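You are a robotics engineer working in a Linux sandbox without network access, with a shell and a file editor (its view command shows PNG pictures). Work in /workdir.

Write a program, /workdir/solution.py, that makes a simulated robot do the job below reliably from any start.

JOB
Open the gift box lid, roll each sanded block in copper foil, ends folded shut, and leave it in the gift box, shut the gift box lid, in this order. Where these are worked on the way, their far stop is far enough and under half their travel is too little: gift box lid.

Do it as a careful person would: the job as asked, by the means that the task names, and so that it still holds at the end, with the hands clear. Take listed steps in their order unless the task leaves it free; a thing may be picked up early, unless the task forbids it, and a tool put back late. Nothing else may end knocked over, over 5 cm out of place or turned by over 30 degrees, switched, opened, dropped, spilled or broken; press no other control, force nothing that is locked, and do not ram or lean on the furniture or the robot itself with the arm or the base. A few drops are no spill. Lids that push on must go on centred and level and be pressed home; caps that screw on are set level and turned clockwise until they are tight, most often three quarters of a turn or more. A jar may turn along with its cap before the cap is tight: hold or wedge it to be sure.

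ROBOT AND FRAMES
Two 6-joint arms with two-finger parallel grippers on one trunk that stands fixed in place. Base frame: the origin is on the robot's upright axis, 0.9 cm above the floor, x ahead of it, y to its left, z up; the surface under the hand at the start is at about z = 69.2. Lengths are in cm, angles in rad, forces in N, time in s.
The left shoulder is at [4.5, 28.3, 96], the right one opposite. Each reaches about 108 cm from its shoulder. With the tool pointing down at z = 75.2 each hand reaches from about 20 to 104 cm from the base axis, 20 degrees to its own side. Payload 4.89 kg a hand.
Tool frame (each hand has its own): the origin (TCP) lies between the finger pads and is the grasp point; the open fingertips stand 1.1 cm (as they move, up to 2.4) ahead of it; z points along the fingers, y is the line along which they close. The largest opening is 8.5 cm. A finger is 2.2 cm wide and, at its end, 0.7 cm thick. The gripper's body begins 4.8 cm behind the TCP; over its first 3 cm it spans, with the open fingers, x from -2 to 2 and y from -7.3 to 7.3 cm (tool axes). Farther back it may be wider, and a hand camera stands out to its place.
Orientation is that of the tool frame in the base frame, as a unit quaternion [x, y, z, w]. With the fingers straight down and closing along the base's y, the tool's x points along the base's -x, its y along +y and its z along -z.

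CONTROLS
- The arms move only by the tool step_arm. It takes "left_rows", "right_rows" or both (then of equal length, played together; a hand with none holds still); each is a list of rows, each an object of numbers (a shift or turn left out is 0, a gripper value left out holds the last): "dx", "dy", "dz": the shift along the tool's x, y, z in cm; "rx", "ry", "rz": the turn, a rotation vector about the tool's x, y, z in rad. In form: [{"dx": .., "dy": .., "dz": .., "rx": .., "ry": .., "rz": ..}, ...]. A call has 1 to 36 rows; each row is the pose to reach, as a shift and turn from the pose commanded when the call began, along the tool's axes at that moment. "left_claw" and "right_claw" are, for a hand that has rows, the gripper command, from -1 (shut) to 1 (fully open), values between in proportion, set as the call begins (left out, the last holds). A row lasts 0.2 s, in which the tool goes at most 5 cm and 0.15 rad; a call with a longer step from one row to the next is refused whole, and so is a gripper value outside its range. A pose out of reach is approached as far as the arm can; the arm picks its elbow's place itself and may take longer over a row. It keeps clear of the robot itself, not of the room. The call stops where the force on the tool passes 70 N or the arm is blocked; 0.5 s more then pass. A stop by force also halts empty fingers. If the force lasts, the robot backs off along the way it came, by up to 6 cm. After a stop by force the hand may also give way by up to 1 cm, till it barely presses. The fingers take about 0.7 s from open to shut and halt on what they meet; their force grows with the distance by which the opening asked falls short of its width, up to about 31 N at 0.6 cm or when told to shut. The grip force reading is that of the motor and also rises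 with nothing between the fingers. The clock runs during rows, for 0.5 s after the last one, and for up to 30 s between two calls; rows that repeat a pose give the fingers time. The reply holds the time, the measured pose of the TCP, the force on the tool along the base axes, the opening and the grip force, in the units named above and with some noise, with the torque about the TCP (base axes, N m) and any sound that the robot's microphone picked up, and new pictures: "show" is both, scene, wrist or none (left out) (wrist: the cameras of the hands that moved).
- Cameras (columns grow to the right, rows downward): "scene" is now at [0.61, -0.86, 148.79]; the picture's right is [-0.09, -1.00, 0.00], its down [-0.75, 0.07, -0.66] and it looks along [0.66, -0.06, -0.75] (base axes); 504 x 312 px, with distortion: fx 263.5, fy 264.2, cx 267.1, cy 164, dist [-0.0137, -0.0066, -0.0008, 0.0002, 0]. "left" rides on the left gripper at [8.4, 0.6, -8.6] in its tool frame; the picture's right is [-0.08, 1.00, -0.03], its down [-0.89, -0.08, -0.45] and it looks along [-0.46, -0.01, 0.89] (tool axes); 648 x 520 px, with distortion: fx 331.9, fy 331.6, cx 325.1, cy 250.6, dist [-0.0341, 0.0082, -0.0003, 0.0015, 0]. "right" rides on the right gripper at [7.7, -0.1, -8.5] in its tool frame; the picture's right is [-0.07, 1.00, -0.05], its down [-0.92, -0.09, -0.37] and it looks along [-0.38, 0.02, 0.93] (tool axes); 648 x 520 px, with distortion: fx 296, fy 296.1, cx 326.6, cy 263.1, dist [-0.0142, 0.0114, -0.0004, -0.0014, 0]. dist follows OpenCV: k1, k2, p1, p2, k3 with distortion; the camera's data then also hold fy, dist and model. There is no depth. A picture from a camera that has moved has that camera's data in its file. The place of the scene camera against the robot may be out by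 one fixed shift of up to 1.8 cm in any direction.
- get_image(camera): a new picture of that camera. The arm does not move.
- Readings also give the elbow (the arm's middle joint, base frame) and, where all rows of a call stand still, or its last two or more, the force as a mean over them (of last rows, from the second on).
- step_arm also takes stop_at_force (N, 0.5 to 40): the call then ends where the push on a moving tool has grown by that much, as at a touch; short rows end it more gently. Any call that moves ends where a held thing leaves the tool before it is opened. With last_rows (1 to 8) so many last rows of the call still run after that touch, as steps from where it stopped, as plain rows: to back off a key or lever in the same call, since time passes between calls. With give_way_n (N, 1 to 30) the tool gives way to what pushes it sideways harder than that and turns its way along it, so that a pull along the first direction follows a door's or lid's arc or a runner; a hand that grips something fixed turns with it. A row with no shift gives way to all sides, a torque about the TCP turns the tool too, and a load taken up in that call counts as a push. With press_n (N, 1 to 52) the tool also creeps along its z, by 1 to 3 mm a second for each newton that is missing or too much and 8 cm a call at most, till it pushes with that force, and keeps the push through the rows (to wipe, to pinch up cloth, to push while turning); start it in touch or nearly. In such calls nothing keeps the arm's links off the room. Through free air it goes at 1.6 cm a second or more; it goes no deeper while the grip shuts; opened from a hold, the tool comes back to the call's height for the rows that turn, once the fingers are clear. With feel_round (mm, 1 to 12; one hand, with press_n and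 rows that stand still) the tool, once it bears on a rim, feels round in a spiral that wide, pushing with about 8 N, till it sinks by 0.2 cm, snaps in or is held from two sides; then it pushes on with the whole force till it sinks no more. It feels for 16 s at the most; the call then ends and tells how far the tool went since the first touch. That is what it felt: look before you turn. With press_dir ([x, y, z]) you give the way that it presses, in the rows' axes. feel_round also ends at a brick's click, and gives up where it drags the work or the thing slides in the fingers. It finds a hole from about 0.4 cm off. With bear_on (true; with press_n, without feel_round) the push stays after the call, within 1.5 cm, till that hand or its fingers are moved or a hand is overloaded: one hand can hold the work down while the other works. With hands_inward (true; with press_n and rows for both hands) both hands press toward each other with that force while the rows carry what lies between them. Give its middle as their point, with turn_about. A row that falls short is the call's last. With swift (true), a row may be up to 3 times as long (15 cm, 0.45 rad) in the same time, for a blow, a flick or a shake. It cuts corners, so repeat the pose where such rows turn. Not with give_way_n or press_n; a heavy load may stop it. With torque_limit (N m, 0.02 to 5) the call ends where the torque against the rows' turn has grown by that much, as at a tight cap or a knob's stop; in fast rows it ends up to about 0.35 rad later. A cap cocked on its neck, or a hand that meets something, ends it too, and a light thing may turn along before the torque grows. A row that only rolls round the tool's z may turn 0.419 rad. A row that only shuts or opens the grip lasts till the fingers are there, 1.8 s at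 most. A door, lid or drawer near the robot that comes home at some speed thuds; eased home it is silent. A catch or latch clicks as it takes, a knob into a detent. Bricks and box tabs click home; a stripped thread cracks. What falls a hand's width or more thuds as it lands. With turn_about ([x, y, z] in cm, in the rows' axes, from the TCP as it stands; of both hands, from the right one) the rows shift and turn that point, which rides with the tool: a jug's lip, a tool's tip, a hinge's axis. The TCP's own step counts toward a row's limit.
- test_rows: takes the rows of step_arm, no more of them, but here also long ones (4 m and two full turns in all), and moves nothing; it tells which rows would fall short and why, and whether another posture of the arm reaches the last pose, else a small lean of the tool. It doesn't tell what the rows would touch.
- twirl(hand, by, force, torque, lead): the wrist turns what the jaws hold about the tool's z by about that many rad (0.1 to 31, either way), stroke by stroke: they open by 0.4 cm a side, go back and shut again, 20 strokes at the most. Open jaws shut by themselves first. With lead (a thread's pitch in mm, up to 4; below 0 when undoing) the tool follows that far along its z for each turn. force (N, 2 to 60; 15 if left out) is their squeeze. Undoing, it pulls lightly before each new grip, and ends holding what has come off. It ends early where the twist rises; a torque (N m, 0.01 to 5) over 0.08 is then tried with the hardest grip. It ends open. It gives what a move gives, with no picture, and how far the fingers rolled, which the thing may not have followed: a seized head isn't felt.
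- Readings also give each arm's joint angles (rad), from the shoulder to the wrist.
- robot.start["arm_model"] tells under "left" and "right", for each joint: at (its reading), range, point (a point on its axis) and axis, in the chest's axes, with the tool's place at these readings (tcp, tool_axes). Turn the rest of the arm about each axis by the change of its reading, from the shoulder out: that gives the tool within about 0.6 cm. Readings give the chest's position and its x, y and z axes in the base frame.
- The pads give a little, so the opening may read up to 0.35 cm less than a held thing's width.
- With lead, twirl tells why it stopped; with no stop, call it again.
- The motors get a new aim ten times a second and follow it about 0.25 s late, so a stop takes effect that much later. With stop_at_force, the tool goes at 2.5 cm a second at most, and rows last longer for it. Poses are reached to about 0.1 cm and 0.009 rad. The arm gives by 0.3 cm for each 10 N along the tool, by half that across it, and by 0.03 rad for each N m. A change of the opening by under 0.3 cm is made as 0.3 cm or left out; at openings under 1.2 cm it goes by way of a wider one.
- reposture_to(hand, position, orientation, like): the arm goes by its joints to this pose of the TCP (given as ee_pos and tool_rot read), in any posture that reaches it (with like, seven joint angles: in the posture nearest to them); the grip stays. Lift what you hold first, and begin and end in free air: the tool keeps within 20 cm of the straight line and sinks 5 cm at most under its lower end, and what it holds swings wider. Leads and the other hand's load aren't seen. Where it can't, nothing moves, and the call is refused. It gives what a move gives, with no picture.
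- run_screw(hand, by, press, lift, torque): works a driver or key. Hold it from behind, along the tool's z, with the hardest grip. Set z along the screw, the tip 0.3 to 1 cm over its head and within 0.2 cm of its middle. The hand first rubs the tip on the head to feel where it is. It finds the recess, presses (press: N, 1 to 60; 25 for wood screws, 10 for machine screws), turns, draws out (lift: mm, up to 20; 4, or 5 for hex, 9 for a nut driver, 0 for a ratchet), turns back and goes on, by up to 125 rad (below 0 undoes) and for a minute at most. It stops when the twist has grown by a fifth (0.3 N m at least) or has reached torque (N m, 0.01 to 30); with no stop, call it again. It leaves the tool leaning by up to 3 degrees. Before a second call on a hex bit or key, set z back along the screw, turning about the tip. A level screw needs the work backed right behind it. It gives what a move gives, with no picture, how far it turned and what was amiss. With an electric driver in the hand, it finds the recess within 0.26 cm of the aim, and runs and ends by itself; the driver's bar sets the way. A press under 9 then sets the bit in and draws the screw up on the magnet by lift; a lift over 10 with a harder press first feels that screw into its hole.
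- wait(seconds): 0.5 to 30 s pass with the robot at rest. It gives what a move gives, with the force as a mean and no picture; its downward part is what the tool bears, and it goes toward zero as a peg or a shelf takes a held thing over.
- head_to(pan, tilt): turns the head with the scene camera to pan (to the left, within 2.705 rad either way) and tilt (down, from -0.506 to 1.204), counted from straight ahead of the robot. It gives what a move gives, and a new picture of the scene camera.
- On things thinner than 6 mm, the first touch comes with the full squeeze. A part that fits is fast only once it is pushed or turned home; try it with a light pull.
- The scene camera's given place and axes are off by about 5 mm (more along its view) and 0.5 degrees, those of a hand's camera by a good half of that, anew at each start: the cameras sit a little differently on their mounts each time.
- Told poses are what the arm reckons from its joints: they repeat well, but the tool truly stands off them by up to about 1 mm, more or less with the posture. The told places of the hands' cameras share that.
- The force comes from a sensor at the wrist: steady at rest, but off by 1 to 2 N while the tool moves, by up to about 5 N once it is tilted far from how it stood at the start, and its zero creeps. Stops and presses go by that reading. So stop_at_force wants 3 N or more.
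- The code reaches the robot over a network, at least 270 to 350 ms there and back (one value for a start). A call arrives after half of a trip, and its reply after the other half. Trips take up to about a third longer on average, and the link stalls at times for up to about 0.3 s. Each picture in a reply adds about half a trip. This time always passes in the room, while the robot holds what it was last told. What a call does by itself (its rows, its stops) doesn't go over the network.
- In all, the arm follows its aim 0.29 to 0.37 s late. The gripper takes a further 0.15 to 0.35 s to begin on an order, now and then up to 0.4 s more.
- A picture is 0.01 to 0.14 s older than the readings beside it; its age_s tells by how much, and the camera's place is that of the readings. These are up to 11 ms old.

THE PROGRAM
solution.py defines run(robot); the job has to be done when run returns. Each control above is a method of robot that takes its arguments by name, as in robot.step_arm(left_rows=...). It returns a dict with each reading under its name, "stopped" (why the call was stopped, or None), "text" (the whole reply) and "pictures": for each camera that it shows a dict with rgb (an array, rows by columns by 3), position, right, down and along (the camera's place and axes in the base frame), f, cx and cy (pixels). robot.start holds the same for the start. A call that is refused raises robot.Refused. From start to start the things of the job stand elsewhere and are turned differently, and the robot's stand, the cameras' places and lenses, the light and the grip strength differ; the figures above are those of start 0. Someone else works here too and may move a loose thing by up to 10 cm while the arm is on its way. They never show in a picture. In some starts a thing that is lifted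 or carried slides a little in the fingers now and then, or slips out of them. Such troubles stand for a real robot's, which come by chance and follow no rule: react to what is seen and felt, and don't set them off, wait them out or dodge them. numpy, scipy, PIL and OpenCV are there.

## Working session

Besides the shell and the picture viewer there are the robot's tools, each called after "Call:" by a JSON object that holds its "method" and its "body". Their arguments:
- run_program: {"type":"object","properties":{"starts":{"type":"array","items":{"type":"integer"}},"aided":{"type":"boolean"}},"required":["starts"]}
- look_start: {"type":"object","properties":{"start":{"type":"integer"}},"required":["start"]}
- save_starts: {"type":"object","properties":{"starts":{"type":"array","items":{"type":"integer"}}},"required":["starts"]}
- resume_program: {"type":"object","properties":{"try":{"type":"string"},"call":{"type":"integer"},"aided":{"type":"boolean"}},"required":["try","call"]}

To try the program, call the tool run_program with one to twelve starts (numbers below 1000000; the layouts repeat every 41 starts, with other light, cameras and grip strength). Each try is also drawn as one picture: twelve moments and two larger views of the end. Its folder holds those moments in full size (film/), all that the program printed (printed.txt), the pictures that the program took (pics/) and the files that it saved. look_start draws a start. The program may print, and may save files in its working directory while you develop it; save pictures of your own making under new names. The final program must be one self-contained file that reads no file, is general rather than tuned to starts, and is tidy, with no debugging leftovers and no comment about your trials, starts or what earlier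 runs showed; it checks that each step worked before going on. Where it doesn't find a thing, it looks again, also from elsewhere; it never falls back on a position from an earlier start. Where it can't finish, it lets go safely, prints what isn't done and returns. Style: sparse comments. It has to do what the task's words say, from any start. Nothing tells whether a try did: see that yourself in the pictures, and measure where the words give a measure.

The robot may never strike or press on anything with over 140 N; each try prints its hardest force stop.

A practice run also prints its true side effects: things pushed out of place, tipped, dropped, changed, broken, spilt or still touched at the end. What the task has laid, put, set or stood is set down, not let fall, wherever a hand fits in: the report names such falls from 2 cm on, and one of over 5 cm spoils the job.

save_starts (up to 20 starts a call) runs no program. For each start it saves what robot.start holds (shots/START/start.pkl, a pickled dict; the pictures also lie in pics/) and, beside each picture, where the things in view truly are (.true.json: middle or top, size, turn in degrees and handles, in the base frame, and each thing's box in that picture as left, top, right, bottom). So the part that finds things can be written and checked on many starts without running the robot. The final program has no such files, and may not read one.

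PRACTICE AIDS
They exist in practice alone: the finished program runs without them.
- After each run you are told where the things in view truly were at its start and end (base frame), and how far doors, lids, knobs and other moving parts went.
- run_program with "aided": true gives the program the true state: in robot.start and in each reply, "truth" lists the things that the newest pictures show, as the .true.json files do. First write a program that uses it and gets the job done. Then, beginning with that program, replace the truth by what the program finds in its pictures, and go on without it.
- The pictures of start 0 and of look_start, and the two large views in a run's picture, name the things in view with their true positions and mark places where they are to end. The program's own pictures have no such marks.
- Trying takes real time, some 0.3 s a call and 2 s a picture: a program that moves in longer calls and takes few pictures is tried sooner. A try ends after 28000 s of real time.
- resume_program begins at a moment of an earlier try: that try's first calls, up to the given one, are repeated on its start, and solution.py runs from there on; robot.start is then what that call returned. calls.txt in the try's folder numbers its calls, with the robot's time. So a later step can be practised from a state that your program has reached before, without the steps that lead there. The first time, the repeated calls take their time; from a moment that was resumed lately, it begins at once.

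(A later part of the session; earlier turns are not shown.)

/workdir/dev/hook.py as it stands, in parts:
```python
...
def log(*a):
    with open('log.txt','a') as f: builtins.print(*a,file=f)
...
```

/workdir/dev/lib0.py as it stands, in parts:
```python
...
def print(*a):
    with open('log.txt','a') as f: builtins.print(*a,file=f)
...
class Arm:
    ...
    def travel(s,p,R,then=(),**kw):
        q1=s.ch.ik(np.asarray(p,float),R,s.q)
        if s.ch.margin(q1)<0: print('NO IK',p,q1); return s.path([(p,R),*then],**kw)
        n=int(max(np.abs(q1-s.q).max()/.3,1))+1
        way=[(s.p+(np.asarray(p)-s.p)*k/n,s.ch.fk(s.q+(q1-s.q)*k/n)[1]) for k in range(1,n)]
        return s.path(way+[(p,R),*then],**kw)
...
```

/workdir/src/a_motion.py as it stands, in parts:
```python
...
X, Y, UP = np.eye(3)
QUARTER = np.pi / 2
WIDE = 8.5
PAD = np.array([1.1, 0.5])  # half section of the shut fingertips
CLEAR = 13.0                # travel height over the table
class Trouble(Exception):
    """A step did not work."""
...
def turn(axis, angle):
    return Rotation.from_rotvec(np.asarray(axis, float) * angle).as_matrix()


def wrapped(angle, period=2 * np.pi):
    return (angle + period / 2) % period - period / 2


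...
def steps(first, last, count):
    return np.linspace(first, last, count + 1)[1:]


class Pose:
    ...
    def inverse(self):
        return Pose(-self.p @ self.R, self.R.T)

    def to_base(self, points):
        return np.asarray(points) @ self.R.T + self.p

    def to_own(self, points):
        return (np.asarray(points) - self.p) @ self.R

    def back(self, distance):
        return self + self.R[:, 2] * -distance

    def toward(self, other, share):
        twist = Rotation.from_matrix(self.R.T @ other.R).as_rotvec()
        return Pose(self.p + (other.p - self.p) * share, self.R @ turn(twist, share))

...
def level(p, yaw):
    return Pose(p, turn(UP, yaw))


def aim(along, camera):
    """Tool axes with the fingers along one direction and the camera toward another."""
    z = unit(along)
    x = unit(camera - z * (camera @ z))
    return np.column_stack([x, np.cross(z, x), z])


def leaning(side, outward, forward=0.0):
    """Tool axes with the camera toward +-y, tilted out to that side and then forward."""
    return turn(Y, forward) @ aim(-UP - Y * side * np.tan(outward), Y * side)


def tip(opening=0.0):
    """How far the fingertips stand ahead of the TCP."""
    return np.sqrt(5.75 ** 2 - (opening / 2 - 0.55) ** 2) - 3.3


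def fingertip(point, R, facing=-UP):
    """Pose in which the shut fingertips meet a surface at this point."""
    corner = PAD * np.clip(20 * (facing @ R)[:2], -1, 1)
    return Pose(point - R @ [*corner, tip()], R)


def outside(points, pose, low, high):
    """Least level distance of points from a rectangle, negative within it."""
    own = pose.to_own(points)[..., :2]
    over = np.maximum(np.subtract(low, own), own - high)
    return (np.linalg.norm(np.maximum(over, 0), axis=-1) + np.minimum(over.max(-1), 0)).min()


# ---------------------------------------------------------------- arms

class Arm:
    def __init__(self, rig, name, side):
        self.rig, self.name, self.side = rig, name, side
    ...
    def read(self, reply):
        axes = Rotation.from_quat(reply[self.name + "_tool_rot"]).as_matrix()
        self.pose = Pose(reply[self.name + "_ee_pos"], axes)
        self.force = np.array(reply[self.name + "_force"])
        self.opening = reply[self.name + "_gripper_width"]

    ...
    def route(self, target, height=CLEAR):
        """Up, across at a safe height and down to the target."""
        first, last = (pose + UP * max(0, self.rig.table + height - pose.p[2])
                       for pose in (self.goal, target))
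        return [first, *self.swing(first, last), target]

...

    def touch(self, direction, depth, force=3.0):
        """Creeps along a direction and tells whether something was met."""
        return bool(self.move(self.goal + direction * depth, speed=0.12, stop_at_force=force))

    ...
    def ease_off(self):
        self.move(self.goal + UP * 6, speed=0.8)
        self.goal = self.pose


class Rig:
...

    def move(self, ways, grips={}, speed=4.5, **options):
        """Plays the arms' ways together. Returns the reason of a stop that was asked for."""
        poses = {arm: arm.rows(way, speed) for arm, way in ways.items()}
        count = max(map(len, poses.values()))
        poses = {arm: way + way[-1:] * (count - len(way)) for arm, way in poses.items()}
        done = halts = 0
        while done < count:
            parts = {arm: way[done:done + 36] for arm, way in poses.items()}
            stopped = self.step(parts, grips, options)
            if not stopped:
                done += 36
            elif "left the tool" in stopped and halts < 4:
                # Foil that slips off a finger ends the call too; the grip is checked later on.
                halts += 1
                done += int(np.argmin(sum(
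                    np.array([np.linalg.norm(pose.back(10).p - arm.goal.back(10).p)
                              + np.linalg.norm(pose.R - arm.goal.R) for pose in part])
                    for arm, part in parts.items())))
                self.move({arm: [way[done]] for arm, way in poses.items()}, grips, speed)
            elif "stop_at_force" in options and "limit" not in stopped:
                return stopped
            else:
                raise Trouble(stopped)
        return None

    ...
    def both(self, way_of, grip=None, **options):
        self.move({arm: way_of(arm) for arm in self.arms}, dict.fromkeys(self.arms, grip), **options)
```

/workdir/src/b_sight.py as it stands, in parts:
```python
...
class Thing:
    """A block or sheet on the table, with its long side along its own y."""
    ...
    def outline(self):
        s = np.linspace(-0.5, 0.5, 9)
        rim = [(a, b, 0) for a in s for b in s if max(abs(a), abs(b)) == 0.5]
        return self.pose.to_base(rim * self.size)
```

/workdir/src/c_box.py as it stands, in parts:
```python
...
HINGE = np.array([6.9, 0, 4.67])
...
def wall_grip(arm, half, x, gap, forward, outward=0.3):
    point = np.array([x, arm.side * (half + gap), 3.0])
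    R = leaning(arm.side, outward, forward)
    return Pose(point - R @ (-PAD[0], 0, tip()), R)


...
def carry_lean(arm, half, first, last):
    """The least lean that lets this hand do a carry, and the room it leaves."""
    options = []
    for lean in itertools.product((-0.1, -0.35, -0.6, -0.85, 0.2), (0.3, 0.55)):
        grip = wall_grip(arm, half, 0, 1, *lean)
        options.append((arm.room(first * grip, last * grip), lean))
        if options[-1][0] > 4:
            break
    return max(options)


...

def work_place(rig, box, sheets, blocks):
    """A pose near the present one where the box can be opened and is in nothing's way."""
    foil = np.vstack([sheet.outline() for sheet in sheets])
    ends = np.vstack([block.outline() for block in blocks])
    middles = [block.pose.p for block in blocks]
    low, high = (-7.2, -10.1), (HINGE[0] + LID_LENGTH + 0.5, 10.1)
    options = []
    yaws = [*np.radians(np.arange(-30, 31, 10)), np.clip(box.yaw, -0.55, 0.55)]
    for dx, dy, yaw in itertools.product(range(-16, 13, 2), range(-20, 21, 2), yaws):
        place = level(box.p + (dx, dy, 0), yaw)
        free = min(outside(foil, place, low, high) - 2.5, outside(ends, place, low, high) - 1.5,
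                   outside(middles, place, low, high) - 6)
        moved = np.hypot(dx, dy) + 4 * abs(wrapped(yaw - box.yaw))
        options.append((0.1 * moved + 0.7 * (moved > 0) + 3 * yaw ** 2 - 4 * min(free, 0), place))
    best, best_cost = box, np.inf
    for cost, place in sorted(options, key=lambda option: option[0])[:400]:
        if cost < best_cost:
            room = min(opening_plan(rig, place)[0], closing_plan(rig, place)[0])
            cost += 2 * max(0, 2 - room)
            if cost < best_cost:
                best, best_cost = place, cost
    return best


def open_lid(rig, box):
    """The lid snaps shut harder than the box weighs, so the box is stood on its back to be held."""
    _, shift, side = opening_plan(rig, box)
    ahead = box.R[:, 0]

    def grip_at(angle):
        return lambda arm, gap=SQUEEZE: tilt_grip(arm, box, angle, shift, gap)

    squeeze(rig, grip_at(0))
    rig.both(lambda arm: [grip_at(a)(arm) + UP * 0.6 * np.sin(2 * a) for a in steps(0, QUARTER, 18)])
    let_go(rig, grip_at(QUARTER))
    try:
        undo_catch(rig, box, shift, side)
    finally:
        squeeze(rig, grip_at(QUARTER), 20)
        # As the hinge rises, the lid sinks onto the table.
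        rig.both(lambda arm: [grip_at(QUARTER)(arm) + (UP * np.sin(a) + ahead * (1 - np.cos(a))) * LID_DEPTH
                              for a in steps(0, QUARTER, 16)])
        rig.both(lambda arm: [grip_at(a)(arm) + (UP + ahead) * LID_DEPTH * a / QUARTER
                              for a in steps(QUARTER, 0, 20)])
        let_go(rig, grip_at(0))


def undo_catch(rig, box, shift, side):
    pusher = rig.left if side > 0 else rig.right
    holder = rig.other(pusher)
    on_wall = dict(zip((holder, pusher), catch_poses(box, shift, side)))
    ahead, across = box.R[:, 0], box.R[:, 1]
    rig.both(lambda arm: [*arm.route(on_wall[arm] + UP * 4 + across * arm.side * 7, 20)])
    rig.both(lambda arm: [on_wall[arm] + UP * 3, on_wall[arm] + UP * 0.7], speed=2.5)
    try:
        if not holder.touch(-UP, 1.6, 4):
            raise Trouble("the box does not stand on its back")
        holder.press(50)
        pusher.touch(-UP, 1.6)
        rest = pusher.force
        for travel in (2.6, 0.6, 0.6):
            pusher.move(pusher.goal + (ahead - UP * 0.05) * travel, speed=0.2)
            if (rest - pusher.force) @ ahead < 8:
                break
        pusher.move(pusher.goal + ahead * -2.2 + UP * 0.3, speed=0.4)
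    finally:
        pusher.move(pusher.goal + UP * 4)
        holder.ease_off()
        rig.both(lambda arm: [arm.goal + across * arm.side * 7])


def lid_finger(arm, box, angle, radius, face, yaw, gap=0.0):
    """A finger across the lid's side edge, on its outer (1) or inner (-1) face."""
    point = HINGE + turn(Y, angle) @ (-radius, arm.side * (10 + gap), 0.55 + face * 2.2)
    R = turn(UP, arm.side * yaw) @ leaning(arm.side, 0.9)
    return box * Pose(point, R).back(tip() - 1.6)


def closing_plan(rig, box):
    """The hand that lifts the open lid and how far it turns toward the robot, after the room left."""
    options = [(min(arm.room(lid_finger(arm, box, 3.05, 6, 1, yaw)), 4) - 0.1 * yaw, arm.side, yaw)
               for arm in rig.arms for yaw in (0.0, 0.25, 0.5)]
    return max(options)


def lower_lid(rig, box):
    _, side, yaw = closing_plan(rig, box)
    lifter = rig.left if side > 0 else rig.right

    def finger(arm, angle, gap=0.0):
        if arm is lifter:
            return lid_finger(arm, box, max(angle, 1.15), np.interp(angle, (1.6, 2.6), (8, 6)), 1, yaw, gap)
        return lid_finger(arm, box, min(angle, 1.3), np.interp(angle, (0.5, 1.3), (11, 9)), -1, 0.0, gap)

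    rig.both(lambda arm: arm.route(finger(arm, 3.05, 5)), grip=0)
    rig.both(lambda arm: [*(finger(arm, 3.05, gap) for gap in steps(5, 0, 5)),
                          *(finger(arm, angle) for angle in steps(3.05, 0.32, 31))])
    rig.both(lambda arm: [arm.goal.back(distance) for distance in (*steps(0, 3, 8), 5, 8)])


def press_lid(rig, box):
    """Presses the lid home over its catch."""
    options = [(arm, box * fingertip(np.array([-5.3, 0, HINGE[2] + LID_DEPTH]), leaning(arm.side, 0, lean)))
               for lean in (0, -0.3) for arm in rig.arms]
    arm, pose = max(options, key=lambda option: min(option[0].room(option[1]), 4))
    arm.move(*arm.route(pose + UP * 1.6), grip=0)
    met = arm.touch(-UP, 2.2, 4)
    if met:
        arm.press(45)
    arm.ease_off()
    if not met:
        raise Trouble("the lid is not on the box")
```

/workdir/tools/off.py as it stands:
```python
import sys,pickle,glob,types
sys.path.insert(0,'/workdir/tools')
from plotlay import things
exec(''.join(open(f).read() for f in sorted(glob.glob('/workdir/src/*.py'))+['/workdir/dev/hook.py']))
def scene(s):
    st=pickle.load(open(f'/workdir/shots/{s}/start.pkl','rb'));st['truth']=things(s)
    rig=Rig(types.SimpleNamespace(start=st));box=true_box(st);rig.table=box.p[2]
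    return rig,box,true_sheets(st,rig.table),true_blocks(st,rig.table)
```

Call:
{"method": "run_program", "body": {"starts": [4,45,86], "aided": true}}

```text
start 4: the program ran to its end; ended at 11 s after 29 calls; force stops 0; side effects: none; picture: runs/052_start4/film.png
truly, at the start (base frame, cm): gift box lid middle [87.2, 4.2, 75.5], turned to -0.0 degrees (shut 0.0, open 175.0); gift box top [87.3, 4.1, 70.4], turned -137.0 degrees; copper foil sheet middle [57.5, 11.1, 70.2], its own corners [[48.7, 20.3, 70.4], [49.4, 1.3, 70.4], [66.3, 1.9, 70.4], [65.7, 20.9, 70.4]], 100% lying open; copper foil sheet middle [58.3, -11.9, 70.2], its own corners [[49.5, -2.7, 70.4], [50.1, -21.7, 70.4], [67.1, -21.1, 70.4], [66.5, -2.1, 70.4]], 100% lying open; sanded block middle [71.2, 23.3, 71.0], turned 109.0 degrees; sanded block middle [73.6, -19.3, 71.0], turned -28.0 degrees
truly, at the end (base frame, cm): gift box lid middle [87.2, 4.2, 75.5], turned to -0.0 degrees (shut 0.0, open 175.0); gift box top [87.3, 4.1, 70.4], turned -137.0 degrees; copper foil sheet middle [57.5, 11.1, 70.2], its own corners [[48.7, 20.3, 70.4], [49.4, 1.3, 70.4], [66.3, 1.9, 70.4], [65.7, 20.9, 70.4]], 100% lying open; copper foil sheet middle [58.3, -11.9, 70.2], its own corners [[49.5, -2.7, 70.4], [50.1, -21.7, 70.4], [67.1, -21.1, 70.4], [66.5, -2.1, 70.4]], 100% lying open; sanded block middle [71.2, 23.3, 71.0], turned 109.0 degrees; sanded block middle [73.6, -19.3, 71.0], turned -28.0 degrees; gift box middle [87.1, 4.3, 72.5], turned -137.0 degrees
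truly, parts that move: gift box lid turns from 0 (shut) to 175 (open) degrees: -0 at the start, -0 to -0 on the way, -0 at the end

start 45: the program ran to its end; ended at 13 s after 29 calls; force stops 0; side effects: none; picture: runs/052_start45/film.png
truly, at the start (base frame, cm): gift box lid middle [87.2, 4.2, 75.5], turned to -0.0 degrees (shut 0.0, open 175.0); gift box top [87.3, 4.1, 70.4], turned -137.0 degrees; copper foil sheet middle [57.5, 11.1, 70.2], its own corners [[48.7, 20.3, 70.4], [49.4, 1.3, 70.4], [66.3, 1.9, 70.4], [65.7, 20.9, 70.4]], 100% lying open; copper foil sheet middle [58.3, -11.9, 70.2], its own corners [[49.5, -2.7, 70.4], [50.1, -21.7, 70.4], [67.1, -21.1, 70.4], [66.5, -2.1, 70.4]], 100% lying open; sanded block middle [71.2, 23.3, 71.0], turned 109.0 degrees; sanded block middle [73.6, -19.3, 71.0], turned -28.0 degrees
truly, at the end (base frame, cm): gift box lid middle [87.2, 4.2, 75.5], turned to -0.0 degrees (shut 0.0, open 175.0); gift box top [87.3, 4.1, 70.4], turned -137.0 degrees; copper foil sheet middle [57.5, 11.1, 70.2], its own corners [[48.7, 20.3, 70.4], [49.4, 1.3, 70.4], [66.3, 1.9, 70.4], [65.7, 20.9, 70.4]], 100% lying open; copper foil sheet middle [58.3, -11.9, 70.2], its own corners [[49.5, -2.7, 70.4], [50.1, -21.7, 70.4], [67.1, -21.1, 70.4], [66.5, -2.1, 70.4]], 100% lying open; sanded block middle [71.2, 23.3, 71.0], turned 109.0 degrees; sanded block middle [73.6, -19.3, 71.0], turned -28.0 degrees; gift box middle [87.1, 4.3, 72.5], turned -137.0 degrees
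truly, parts that move: gift box lid turns from 0 (shut) to 175 (open) degrees: -0 at the start, -0 to -0 on the way, -0 at the end

start 86: the program ran to its end; ended at 12 s after 29 calls; force stops 0; side effects: none; picture: runs/052_start86/film.png
truly, at the start (base frame, cm): gift box lid middle [87.2, 4.2, 75.5], turned to -0.0 degrees (shut 0.0, open 175.0); gift box top [87.3, 4.1, 70.4], turned -137.0 degrees; copper foil sheet middle [57.5, 11.1, 70.2], its own corners [[48.7, 20.3, 70.4], [49.4, 1.3, 70.4], [66.3, 1.9, 70.4], [65.7, 20.9, 70.4]], 100% lying open; copper foil sheet middle [58.3, -11.9, 70.2], its own corners [[49.5, -2.7, 70.4], [50.1, -21.7, 70.4], [67.1, -21.1, 70.4], [66.5, -2.1, 70.4]], 100% lying open; sanded block middle [71.2, 23.3, 71.0], turned 109.0 degrees; sanded block middle [73.6, -19.3, 71.0], turned -28.0 degrees
truly, at the end (base frame, cm): gift box lid middle [87.2, 4.2, 75.5], turned to -0.0 degrees (shut 0.0, open 175.0); gift box top [87.3, 4.1, 70.4], turned -137.0 degrees; copper foil sheet middle [57.5, 11.1, 70.2], its own corners [[48.7, 20.3, 70.4], [49.4, 1.3, 70.4], [66.3, 1.9, 70.4], [65.7, 20.9, 70.4]], 100% lying open; copper foil sheet middle [58.3, -11.9, 70.2], its own corners [[49.5, -2.7, 70.4], [50.1, -21.7, 70.4], [67.1, -21.1, 70.4], [66.5, -2.1, 70.4]], 100% lying open; sanded block middle [71.2, 23.3, 71.0], turned 109.0 degrees; sanded block middle [73.6, -19.3, 71.0], turned -28.0 degrees; gift box middle [87.1, 4.3, 72.5], turned -137.0 degrees
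truly, parts that move: gift box lid turns from 0 (shut) to 175 (open) degrees: -0 at the start, -0 to -0 on the way, -0 at the end
```

```bash
cd /workdir && head -3 runs/052_start4/log.txt | cut -c1-900; tail -2 runs/052_start4/log.txt | cut -c1-600
```

```text
0 28 0 left hand would fall short: row 6, 7 (row 6: the arm would meet the robot's body; short by 0.3 cm and 0.209 rad; no clear posture reaches the last pose from here; it does with the tool turned by [0.0, 0.262, 0.0] rad about the base axes) | right hand would fall short: row 2, 3, 4, 5 (row 2: the arm would meet the robot's body; short by 0.3 cm and 0.209 rad; another posture of the arm reaches the last pose)
0 33 0 left hand would fall short: row 7 (row 7: the arm would meet the robot's body; short by 8.9 cm and 0.017 rad; another posture of the arm reaches the last pose) | right hand would fall short: row 3, 4 (row 3: the arm would meet the robot's body; short by 9.5 cm and 0.017 rad; another posture of the arm reaches the last pose)
0 38 0 left hand would fall short: row 7 (row 7: the arm would meet the robot's body; short by 10.1 cm and 0.017 rad; another posture of the arm reaches the last pose) | right hand would fall short: row 3, 4 (row 3: the arm would meet the robot's body; short by 10.5 cm and 0.017 rad; another posture of the arm reaches the last pose)
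0 62 -14 left hand would fall short: row 3 (row 3: joint 3 at its end (1 is at the shoulder); short by 2.0 cm and 0.0 rad; no clear posture reaches the last pose from here; it does with the tool turned by [0.0, -0.262, 0.0] rad about the base axes)
0 72 -14 left hand would fall short: row 2, 3, 4, 5 (row 2: joint 3 at its end (1 is at the shoulder); short by 0.5 cm and 0.175 rad; no clear posture reaches the last pose from here; it does with the tool turned by [-0.122, -0.192, -0.14] rad about the base axes)
```

```bash
cd /workdir && cat > /tmp/t3.py <<'E'
import re,sys,glob
for f in sorted(glob.glob(f'/workdir/runs/{sys.argv[1]}_*/log.txt')):
    rows={}
    for l in open(f):
        yaw,x,y,t=l.split(' ',3)
        o=''
        for part in t.split(' | '):
            m=re.match(r"(\w)\w+ hand would fall short: row ([\d, ]+) \(row \d+: ([^;]*); short by ([\d.]+) cm and ([\d.]+)",part)
            if m: o+=f"{m[1]}{m[2].replace(', ','')}:{'body' if 'body' in m[3] else m[3][:7] if 'joint' in m[3] else m[3][-12:]}/{float(m[4]):.0f}/{float(m[5]):.2f} "
        rows.setdefault((yaw,y),[]).append(f"{x}[{o.strip() or 'ok'}]")
    for k,v in rows.items(): print(*k,*v)
E
python3 /tmp/t3.py 052
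```

```text
0 0 28[l67:body/0/0.21 r2345:body/0/0.21] 33[l7:body/9/0.02 r34:body/10/0.02] 38[l7:body/10/0.02 r34:body/10/0.02] 43[l7:body/10/0.02 r34:body/11/0.02] 50[ok] 62[ok] 72[l34:joint 3/8/0.00 r7:joint 3/8/0.00]
0 14 28[l1567:body/2/0.00 r2345:body/0/0.21] 33[l67:body/1/0.68] 38[l67:body/1/0.49] 43[l67:body/0/0.23] 50[ok] 62[r7:joint 3/2/0.00] 72[r67:joint 3/0/0.19]
0 30 28[l12567:body/8/0.00 r2345:body/0/0.21] 33[l1367:body/2/0.00 r3:he other arm/10/0.00] 38[l467:he other arm/10/0.00 r34:he other arm/7/0.00] 43[l67:body/1/0.44] 50[l67:body/0/0.09 r7:joint 3/4/0.00] 62[r67:joint 3/0/0.19] 72[r67:joint 3/1/0.54]
0 -14 28[l67:body/0/0.19 r12345:body/2/0.00] 33[r2345:body/1/0.68] 38[r2345:body/1/0.49] 43[r2345:body/0/0.23] 50[ok] 62[l3:joint 3/2/0.00] 72[l2345:joint 3/0/0.17]
-0.6 0 28[l67:body/0/0.12 r123456:body/3/0.07] 33[l7:body/11/0.04 r2345:body/1/0.44] 38[l7:body/4/0.00] 43[ok] 50[ok] 62[ok] 72[l2345:joint 3/1/0.31]
-0.6 14 28[l67:body/1/0.58 r123456:body/4/0.05] 33[l67:body/1/0.35 r2345:body/1/0.44] 38[l67:body/0/0.14] 43[ok] 50[ok] 62[ok] 72[l234:is stretched/0/0.14 r4:he other arm/9/0.00]
-0.6 30 28[l67:body/1/0.70 r123456:body/5/0.07] 33[l467:he other arm/10/0.00 r234:he other arm/1/0.59] 38[l467:he other arm/11/0.00 r234:he other arm/1/0.42] 43[l2457:he other arm/0/0.07 r245:he other arm/0/0.17] 50[ok] 62[ok] 72[l24:he other arm/0/0.09 r347:joint 3/2/0.00]
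-0.6 -14 28[l67:body/0/0.07 r123456:body/7/0.12] 33[l7:body/11/0.00 r1234567:body/3/0.05] 38[l7:body/1/0.00 r23567:body/1/0.66] 43[ok] 50[ok] 62[l2345:joint 3/0/0.24] 72[l2345:joint 3/1/0.54]
0.95 0 28[l124567:body/6/0.16 r34:body/9/0.00] 33[l67:body/1/0.82 r3:body/3/0.00] 38[l67:body/0/0.10] 43[ok] 50[ok] 62[l6:he other arm/0/0.19 r67:he other arm/0/0.09] 72[r67:joint 3/1/0.45]
0.95 14 28[l1234567:body/7/0.19 r34:body/8/0.00] 33[l123567:body/3/0.09 r3:body/1/0.00] 38[l67:body/0/0.10] 43[ok] 50[l7:he other arm/11/0.00 r7:he other arm/10/0.04] 62[r67:joint 3/1/0.42] 72[r67:joint 3/1/0.73]
0.95 30 28[l1234567:body/16/0.35 r347:body/6/0.00] 33[l123567:body/12/0.30 r67:joint 3/0/0.12] 38[l12567:body/7/0.21 r67:joint 3/0/0.23] 43[l12567:body/2/0.07 r67:joint 3/1/0.35] 50[r67:joint 3/1/0.49] 62[r67:joint 3/2/0.82] 72[r12567:joint 3/8/0.16]
0.95 -14 28[l124567:body/7/0.16 r2345:body/0/0.30] 33[l67:body/1/0.82 r34:body/11/0.02] 38[l67:body/0/0.10 r34:body/5/0.00] 43[ok] 50[ok] 62[ok] 72[r67:he other arm/0/0.28]
```

```bash
cd /workdir
cat > src/d_wrap.py <<'E'
# ---------------------------------------------------------------- wrapping
# Sheet and parcel frames: x is the way the block rolls, y runs along the block.

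FLAP = 4.2       # foil left before the block
SPAN = 2.6       # each hand's distance from the middle of the block while rolling
HOLD_LEAN = 0.6


def seat(sheet, width=2.6):
    return sheet.pose * Pose(X * (FLAP + (width - sheet.size[0]) / 2))


def across_grip(width, side, lean=0.0, along=0.0):
    """A grip across something that lies on the table, in its own frame."""
    return Pose((0, side * along, 0.3 + PAD[0] * abs(np.sin(lean))), leaning(side, lean)).back(tip(width))


def holds(arm, width):
    return -0.35 < arm.opening - width < 0.75


def roll_grip(arm, centre, angle, size, back=0.0, out=0.0):
    width, height = size
    pose = Pose(centre + Y * arm.side * (SPAN + out), leaning(arm.side, 0, angle))
    return pose.back(tip(width) - height / 2 + 0.6 + back)


def roll_plan(rig, frame):
    """How far to pull the block back and to skew the hands' swing, after the room this leaves."""
    best = None
    for pull, bias in ((0, 0), (2, 0), (4, 0), (5.5, 0), (5.5, -0.1), (5.5, -0.2)):
        place = frame * Pose(-X * pull)
        reach = min(arm.room(place * roll_grip(arm, (1.2, 0, 3.4), QUARTER / 2 + bias, (2.6, 1.8), 2.5))
                    for arm in rig.arms)
        option = min(reach, place.p[0] - 48, 17 - abs(place.p[1]), 30 * (0.32 - abs(place.yaw))), pull, bias
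        best = max(best or option, option)
        if reach > 1:
            break
    return best


def station(rig, sheet, obstacles, top):
    """The nearest free place for the sheet where both hands can roll, after its cost."""
    half = sheet.size[:2] / 2
    yaw = np.clip(sheet.pose.yaw, -0.27, 0.27)
    shifts = sorted(itertools.product(range(0, 27, 2), range(-28, 29, 2)), key=np.linalg.norm)
    best = np.inf, sheet.pose
    for shift in shifts:
        cost = 0.1 * np.linalg.norm(shift) + any(shift)
        if cost >= best[0]:
            break
        moved = Thing(level(sheet.pose.to_base((*shift, 0)), yaw), sheet.size)
        room, _, bias = roll_plan(rig, seat(moved))
        free = min(outside(obstacles, sheet.pose.toward(moved.pose, s), -half, half) for s in steps(0, 1, 5))
        cost += (2 * max(0, 0.5 + 0.5 * any(shift) - room) - 6 * bias + 2 * max(0, 1 - free)
                 + 2 * max(0, -inside(moved.outline(), top)))
        if cost < best[0]:
            best = cost, moved.pose
    return best


def wrap_order(rig, sheets, blocks, top):
    """Pairs sheets with blocks, in the order that leaves each pair the most room."""
    options = []
    for order in itertools.product(itertools.permutations(sheets), itertools.permutations(blocks)):
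        pairs, jobs, total = list(zip(*order)), [], 0
        for done, (sheet, block) in enumerate(pairs, 1):
            later = [thing.outline() for pair in pairs[done:] for thing in pair]
            cost, place = station(rig, sheet, np.vstack([np.zeros(3), *later]), top)
            total += cost + 0.05 * np.linalg.norm(block.pose.p - sheet.pose.p)
            jobs.append((sheet, block, place))
        options.append((total, jobs))
    return min(options, key=lambda option: option[0])[1]


def transfer_plan(rig, thing, goal):
    """The hand that carries a block or parcel to the goal, with its poses at both ends."""
    options = []
    for arm, side, lean, yaw in itertools.product(rig.arms, (1, -1), (0, 0.3, -0.3, 0.6, -0.6), (0, np.pi)):
        grip = across_grip(thing.size[0], side, lean)
        first, last = thing.pose * grip, goal * level((0, 0, 0), yaw) * grip
        room = arm.room(first, last, first + UP * 9, last + UP * 9)
        handy = 0.01 * arm.side * (first.p[1] + last.p[1] + 3 * last.R[1, 0])
        options.append((min(room, 2) - abs(lean) + handy, arm, first, last))
    return max(options, key=lambda option: option[0])[1:]


def pick_up(arm, pose, width):
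    arm.travel(pose + UP * 3.5, grip=width + 2.8)
    if not arm.move(pose, speed=0.5, stop_at_force=8):
        arm.move(grip=0)
    gripped = holds(arm, width)
    if not gripped:
        arm.move(3, grip=width + 2.8)
    arm.move(arm.goal + UP * 1.5, arm.goal + UP * 6)
    return gripped and holds(arm, width)


def set_down(arm, pose, width):
    """Tells whether the load was still in the hand when it got there."""
    arm.travel(pose + UP * 6)
    held = holds(arm, width)
    if held:
        arm.move(pose + UP * 0.05, speed=0.5, stop_at_force=8)
        held = holds(arm, width)
    arm.move(3, arm.goal + UP * 1.5, arm.goal + UP * 8, grip=arm.opening + 1)
    return held


def lay_block(rig, block, sheet):
    arm, first, last = transfer_plan(rig, block, seat(sheet, block.size[0]))
    return pick_up(arm, first, block.size[0]) and set_down(arm, last, block.size[0])


def seated(block, sheet):
    off = seat(sheet, block.size[0]).inverse() * block.pose
    return abs(off.p[0]) < 0.5 and abs(off.p[1]) < 0.5 and abs(wrapped(off.yaw, np.pi)) < 0.05


def slide_sheet(rig, sheet, place):
    """Drags the sheet, with its block, under two fingertips."""
    arm = rig.nearer(sheet.pose.p)
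    fingers = Pose((3.3, 0, tip(6)), leaning(arm.side, 0))
    arm.travel(sheet.pose * fingers + UP * 0.7, grip=6)
    arm.touch(-UP, 1.4)
    arm.move(4, place * sheet.pose.inverse() * arm.goal, speed=1.0, press_n=9)
    arm.ease_off()


def raise_flap(rig, arm, sheet, block):
    """Lifts the near edge with the open fingers' sides and lays it over the block."""
    helper = rig.other(arm)
    width, _, height = block.size
    shoved = sheet.pose.R[:, 0] * 0.5
    edge = sheet.pose * Pose(-X * sheet.size[0] / 2) + shoved
    frame = level(block.pose.p + shoved, edge.yaw)
    flap = edge.to_own(frame.p)[0] - width / 2

    def fork(x, z):
        return edge * Pose((x - PAD[0], 0, z + tip(WIDE)), aim(-UP, -X))

    arm.travel(fork(-1.3, 0.6), grip=WIDE)
    arm.touch(-UP, 1.2)
    edge.p[2] = frame.p[2] = arm.pose.p[2] - tip(WIDE)
    arm.move(fork(-1.3, 0.02), fork(0, 0.02), speed=0.4)

    pin = edge * fingertip(X * 15, aim((-0.25, 0.5 * arm.side, -1), Y * helper.side))
    aside = edge.R[:, 1] * helper.side
    helper.move(*helper.route(pin + (UP + aside) * 6), pin + UP * 0.5, grip=0)
    helper.touch(-UP, 1.1, 4)
    helper.move(helper.goal + UP * -0.12)

    radius = flap - 1
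    arc = [(0.2 + 0.25 * a + radius * (1 - np.cos(a)), radius * np.sin(a) + 0.02) for a in np.linspace(0, 1.7, 16)]
    x, z = arc[-1]
    arc += [(x + (flap + 1.6 - x) * np.sin(a), height + 0.5 + (z - height - 0.5) * np.cos(a))
            for a in steps(0, QUARTER, 7)]
    x, z = arc[-1]
    arm.move(*(fork(*point) for point in (*arc, (x - 2, z + 1.2), (x - 2, 7))), speed=0.9)
    rig.move({helper: [pin + UP * 2, pin + UP * 12 + aside * 14], arm: [2, fork(x - 2, 9)]})
    return frame


def straddle(arm, frame, width):
    """Closes in from far apart, which also lays the foil against the block."""
    pose = frame * across_grip(width, arm.side, along=SPAN)
    arm.move(*arm.route(pose + UP * 3, 9), pose, grip=8)
    arm.move(grip=0)


def quarter_turn(rig, giver, frame, size, bias, lifts):
    """The giver tips the block forward by a quarter, dipping it to crease the foil, and hands it over."""
    taker = rig.other(giver)
    first, last = bias - QUARTER / 2, bias + QUARTER / 2
    low = UP * (size[1] / 2 + 0.35)
    before, after = (lift and np.array([1.2, 0, lift]) for lift in lifts)

    def giving(centre, angle, *offsets):
        return frame * roll_grip(giver, centre, angle, size, *offsets)

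    def taking(centre, angle, *offsets):
        return frame * roll_grip(taker, centre, angle, size[::-1], *offsets)

    way = []
    if lifts[0] > 3:
        way += [giving(before, angle) for angle in steps(first, 0, 7)]
        way += [giving(low + (before - low) * s, 0) for s in (0.6, 0.25, 0, 0)]
    elif lifts[0]:
        way += [giving(low + (before - low) * np.sin(QUARTER * s), first * s) for s in (*steps(1, 0, 7), 0)]
    if not lifts[1]:
        giver.move(*way)
        return giver
    way += [giving(low + (after - low) * np.sin(QUARTER * s), last * s) for s in steps(0, 1, 6)]
    ready = taker.rows([taking(after + UP * 2, 0, 5, 14), taking(after, first, 5, 12)], 4)
    closing = ((5, 8), (5, 4), (5, 1), (4.5, 0), (3.5, 0), (2.3, 0), (1.1, 0), (0, 0))
    rig.move({giver: way, taker: [*ready, max(0, len(way) - len(ready)),
                                  *(taking(after, first, *offsets) for offsets in closing)]},
             {taker: size[1] + 2})
    taker.move(grip=0)
    leaving = ((1, 0), (2.5, 0), (4, 3), (5, 7.5), (5, 12))
    giver.move(4, *(giving(after, last, *offsets) for offsets in leaving), grip=size[0] + 1.3)
    return taker


def roll_up(rig, arm, frame, block):
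    """Turns the block hand over hand, so that it winds up the sheet. Returns where it then lies."""
    size = block.size[[0, 2]]
    straddle(arm, frame, size[0])
    if not holds(arm, size[0]):
        raise Trouble("the block is not under the flap")
    _, pull, bias = roll_plan(rig, frame)
    if pull:
        frame = frame * Pose(-X * pull)
        arm.move(arm.goal + UP * 0.2, arm.goal + UP * 0.2 + frame.R[:, 0] * -pull, speed=1.0)
    lifts = 0, 3.4, 3.4, 2.5, 2.5, 0
    for count in range(5):
        arm = quarter_turn(rig, arm, frame, size, bias, lifts[count:count + 2])
        size = size[::-1] if count < 4 else size
        if not holds(arm, size[0]):
            raise Trouble("the block slipped while it was rolled")
    arm.move(3, arm.goal + UP * 2, arm.goal + UP * 9, grip=size[0] + 1.5)
    return frame


def hold_parcel(arm, parcel, along):
    width = parcel.size[0]
    pose = parcel.pose * across_grip(width, arm.side, HOLD_LEAN, along)
    arm.move(*arm.route(pose.back(6), 8), pose.back(3), pose.back(1), pose, grip=width + 2.6)
    return pose


def fold_end(arm, parcel):
    """Pinches the open tube into a fin, folds the fin aside and presses it to the block's end."""
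    end = parcel.pose * Pose(Y * arm.side * parcel.size[1] / 2)

    def fingers(out, z, angle=0.0, aside=0.0):
        return end * Pose((-aside, arm.side * out, tip() + z), turn(UP, arm.side * angle) @ leaning(arm.side, 0))

    # The fingers grow longer as they shut.
    arm.move(*arm.route(fingers(2.2, 4), 9), *(fingers(2.2, z) for z in (4, 2, 0.3, -0.85)), grip=7.5)
    arm.move(fingers(2.2, 0.1), speed=0.25, grip=3)
    arm.move(grip=0)
    pinched = arm.opening < 1
    if pinched:
        arm.move(*(fingers(1.1 + 1.1 * np.cos(a) + 0.1 * a, 0.15, a, 1.2 * np.sin(a)) for a in steps(0, 1.6, 12)))
    free = arm.goal + end.R[:, 1] * arm.side * 0.3
    arm.move(free, 3, free + UP * 6, speed=1.5, grip=arm.opening + 0.8)
    if pinched:
        arm.move(*(fingers(4, z, QUARTER) for z in (6, 6, 3, 0.2)), grip=0)
        arm.move(fingers(0.85, 0.2, QUARTER), speed=0.5, stop_at_force=6)
        arm.move(*(fingers(*point, QUARTER) for point in ((1.5, 0.2), (2.3, 0.2), (3, 1), (3, 7))))
    return pinched


def fold_ends(rig, parcel, carrier):
    """Each hand shuts its end while the other holds. The carrier keeps the parcel; returns its grip."""
    helper = rig.other(carrier)
    hold_parcel(helper, parcel, 0)
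    helper.move(grip=0)
    if not holds(helper, parcel.size[0]) or not fold_end(carrier, parcel):
        raise Trouble("an end is not folded")
    pose = hold_parcel(carrier, parcel, 3.5)
    helper.move(3, helper.goal.back(2), helper.goal.back(8), grip=parcel.size[0] + 1.6)
    carrier.move(grip=0)
    if not holds(carrier, parcel.size[0]) or not fold_end(helper, parcel):
        raise Trouble("an end is not folded")
    return parcel.pose.inverse() * pose


def slot(box, number):
    """Where a parcel is set down in the box: the first at the back, tilted to keep the hand off the wall."""
    x, tilt = ((2.6, -0.2), (-2.0, 0.0))[number % 2]
    return box * Pose((x, 0, 0.26 + 1.4 * abs(tilt)), turn(Y, tilt))


E
python3 - <<'E'
import re
p='/workdir/src/a_motion.py';s=open(p).read()
s=s.replace('''

# ---------------------------------------------------------------- arms
''','''

def inside(points, polygon):
    """Least level distance of points from a polygon's rim, negative outside it."""
    return min(cv2.pointPolygonTest(np.float32(polygon), (float(x), float(y)), True) for x, y, _ in points)


# ---------------------------------------------------------------- arms
''')
s=s.replace('''    def touch(self, direction''','''    def travel(self, target, height=CLEAR, grip=None):
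        """Goes to the target while the other arm makes way."""
        other = self.rig.other(self)
        ways = {self: self.route(target, height)}
        limit = max(other.side * pose.p[1] for pose in (target, target.back(self.hand))) + 24
        nearest = min(other.side * pose.p[1] for pose in (other.goal, other.goal.back(self.hand)))
        if nearest < limit - 1:
            spot = np.clip(other.goal.p[0], 48, 60), other.side * max(limit, 22), self.rig.table + height + 4
            ways[other] = other.route(Pose(spot, leaning(other.side, 0)), height)
            ways[self].insert(1, min(int((limit - nearest) / 3), 8))
        self.rig.move(ways, {self: grip})

    def touch(self, direction''')
s=s.replace('''    def move(self, ways, grips''','''    def nearer(self, point):
        return self.left if point[1] > 0 else self.right

    def move(self, ways, grips''')
open(p,'w').write(s)

p='/workdir/src/c_box.py';s=open(p).read()
a=s.index("        pusher.touch(-UP, 1.6)\n");b=s.index("    finally:\n        pusher.move(pusher.goal + UP * 4)")
s=s[:a]+'''        pusher.touch(-UP, 1.6)
        pusher.move(pusher.goal + UP * 0.08)
        pusher.touch(ahead, 2.6, 5)
        at_tab = pusher.goal
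        for force in (19, 26, 34):
            pusher.move(at_tab + ahead * 2.2, speed=0.08, stop_at_force=force)
            given = (pusher.pose.p - at_tab.p) @ ahead
            pusher.move(at_tab + ahead * -0.2, speed=0.4)
            if given > 0.45:
                break
'''+s[b:]
s=s.replace('''def work_place(rig, box, sheets, blocks):
    """A pose near the present one where the box can be opened and is in nothing's way."""
    foil = np.vstack([sheet.outline() for sheet in sheets])
    ends = np.vstack([block.outline() for block in blocks])
    middles = [block.pose.p for block in blocks]
''','''def work_place(rig, box, jobs, top):
    """A pose near the present one where the box can be opened and is in nothing's way."""
    foil = np.vstack([Thing(sheet.pose.toward(place, s), sheet.size).outline()
                      for sheet, _, place in jobs for s in (0, 0.33, 0.67, 1)])
    ends = np.vstack([block.outline() for _, block, _ in jobs])
    middles = [block.pose.p for _, block, _ in jobs]
''').replace("range(-16, 13, 2)","range(-16, 27, 2)").replace('''                   outside(middles, place, low, high) - 6)
''','''                   outside(middles, place, low, high) - 6,
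                   inside(place.to_base(list(itertools.product((-7, 15), (-10, 10), [0]))), top) - 2)
''')
a=s.index("def lid_finger");b=s.index("def press_lid")
s=s[:a]+'''def lid_finger(arm, box, angle, radius, face, yaw, gap=0.0):
    """A finger across the lid's side edge, on its outer (1) or inner (-1) face."""
    point = HINGE + turn(Y, angle) @ (-radius, arm.side * (10 + gap), 0.55 + face * 2.2)
    R = turn(UP, arm.side * yaw) @ leaning(-arm.side, -0.9)
    return box * Pose(point, R).back(tip() - 1.6)


def closing_plan(rig, box):
    """The hand that lifts the open lid, how far out and how far turned to the robot, after the room left."""
    options = [(min(arm.room(lid_finger(arm, box, 3.05, radius, 1, yaw)), 2 + 0.2 * radius - 0.5 * yaw),
                arm.side, radius, yaw)
               for arm in rig.arms for radius in (7, 9.5, 12) for yaw in (0.0, 0.3, 0.6)]
    return max(options)


def lower_lid(rig, box):
    """One finger lifts the lid over the top, where it sinks onto a finger of the other hand."""
    _, side, radius, yaw = closing_plan(rig, box)

    def finger(arm, angle, gap=0.0):
        if arm.side == side:
            return lid_finger(arm, box, max(angle, 1.15), np.interp(angle, (1.6, 2.6), (10, radius)), 1,
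                              np.interp(angle, (1.6, 2.6), (0, yaw)), gap)
        return lid_finger(arm, box, min(angle, 1.3), 11, -1, 0.0, gap)

    rig.both(lambda arm: arm.route(finger(arm, 3.05, 5)), grip=0)
    rig.both(lambda arm: [*(finger(arm, 3.05, gap) for gap in steps(5, 0, 5)),
                          *(finger(arm, angle) for angle in steps(3.05, 0.32, 31))])
    rig.both(lambda arm: [arm.goal.back(distance) for distance in (*steps(0, 3, 8), 5, 8)])


'''+s[b:]
s=s.replace("    arm.move(*arm.route(pose + UP * 1.6), grip=0)\n    met","    arm.travel(pose + UP * 1.6, grip=0)\n    met")
s=s.replace("options.append((arm.room(first * grip, last * grip), lean))","options.append((arm.room(*(frame * grip + UP * z for frame in (first, last) for z in (0, 8))), lean))").replace("grip = wall_grip(arm, half, 0, 1, *lean)","grip = wall_grip(arm, half, 0, 2, *lean)")
open(p,'w').write(s)
E
cat > /tmp/t4.py <<'E'
import sys,cv2,numpy as np,pickle
exec(open('/workdir/tools/off.py').read())
o=[]
for s in (4,6,11,16,29,35):
    rig,box,sh,bl=scene(s);P=rig.robot.start['pictures']['scene']
    F=level((sh[0].pose.p+sh[1].pose.p)/2,sh[0].pose.yaw)
    xs,ys=np.arange(75,-25,-.25),np.arange(60,-60,-.25)
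    G=F.to_base(np.stack([*np.meshgrid(xs,ys,indexing='ij'),np.zeros((400,480))],-1))-P['position']
    z=G@P['along'];u=G@P['right']/z*P['f']+P['cx'];v=G@P['down']/z*P['f']+P['cy']
    y=cv2.remap(P['rgb'][...,::-1].copy(),u.astype('f'),v.astype('f'),1)
    for k in range(-20,80,10): cv2.line(y,(236,(75-k)*4),(244,(75-k)*4),(0,0,255))
    for k in range(-50,60,10): cv2.line(y,((60-k)*4,296),((60-k)*4,304),(0,0,255))
    o.append(y)
cv2.imwrite('/tmp/m.png',np.vstack([np.hstack(o[:3]),np.hstack(o[3:])]))
E
python3 /tmp/t4.py
```

```text
(no output)
```

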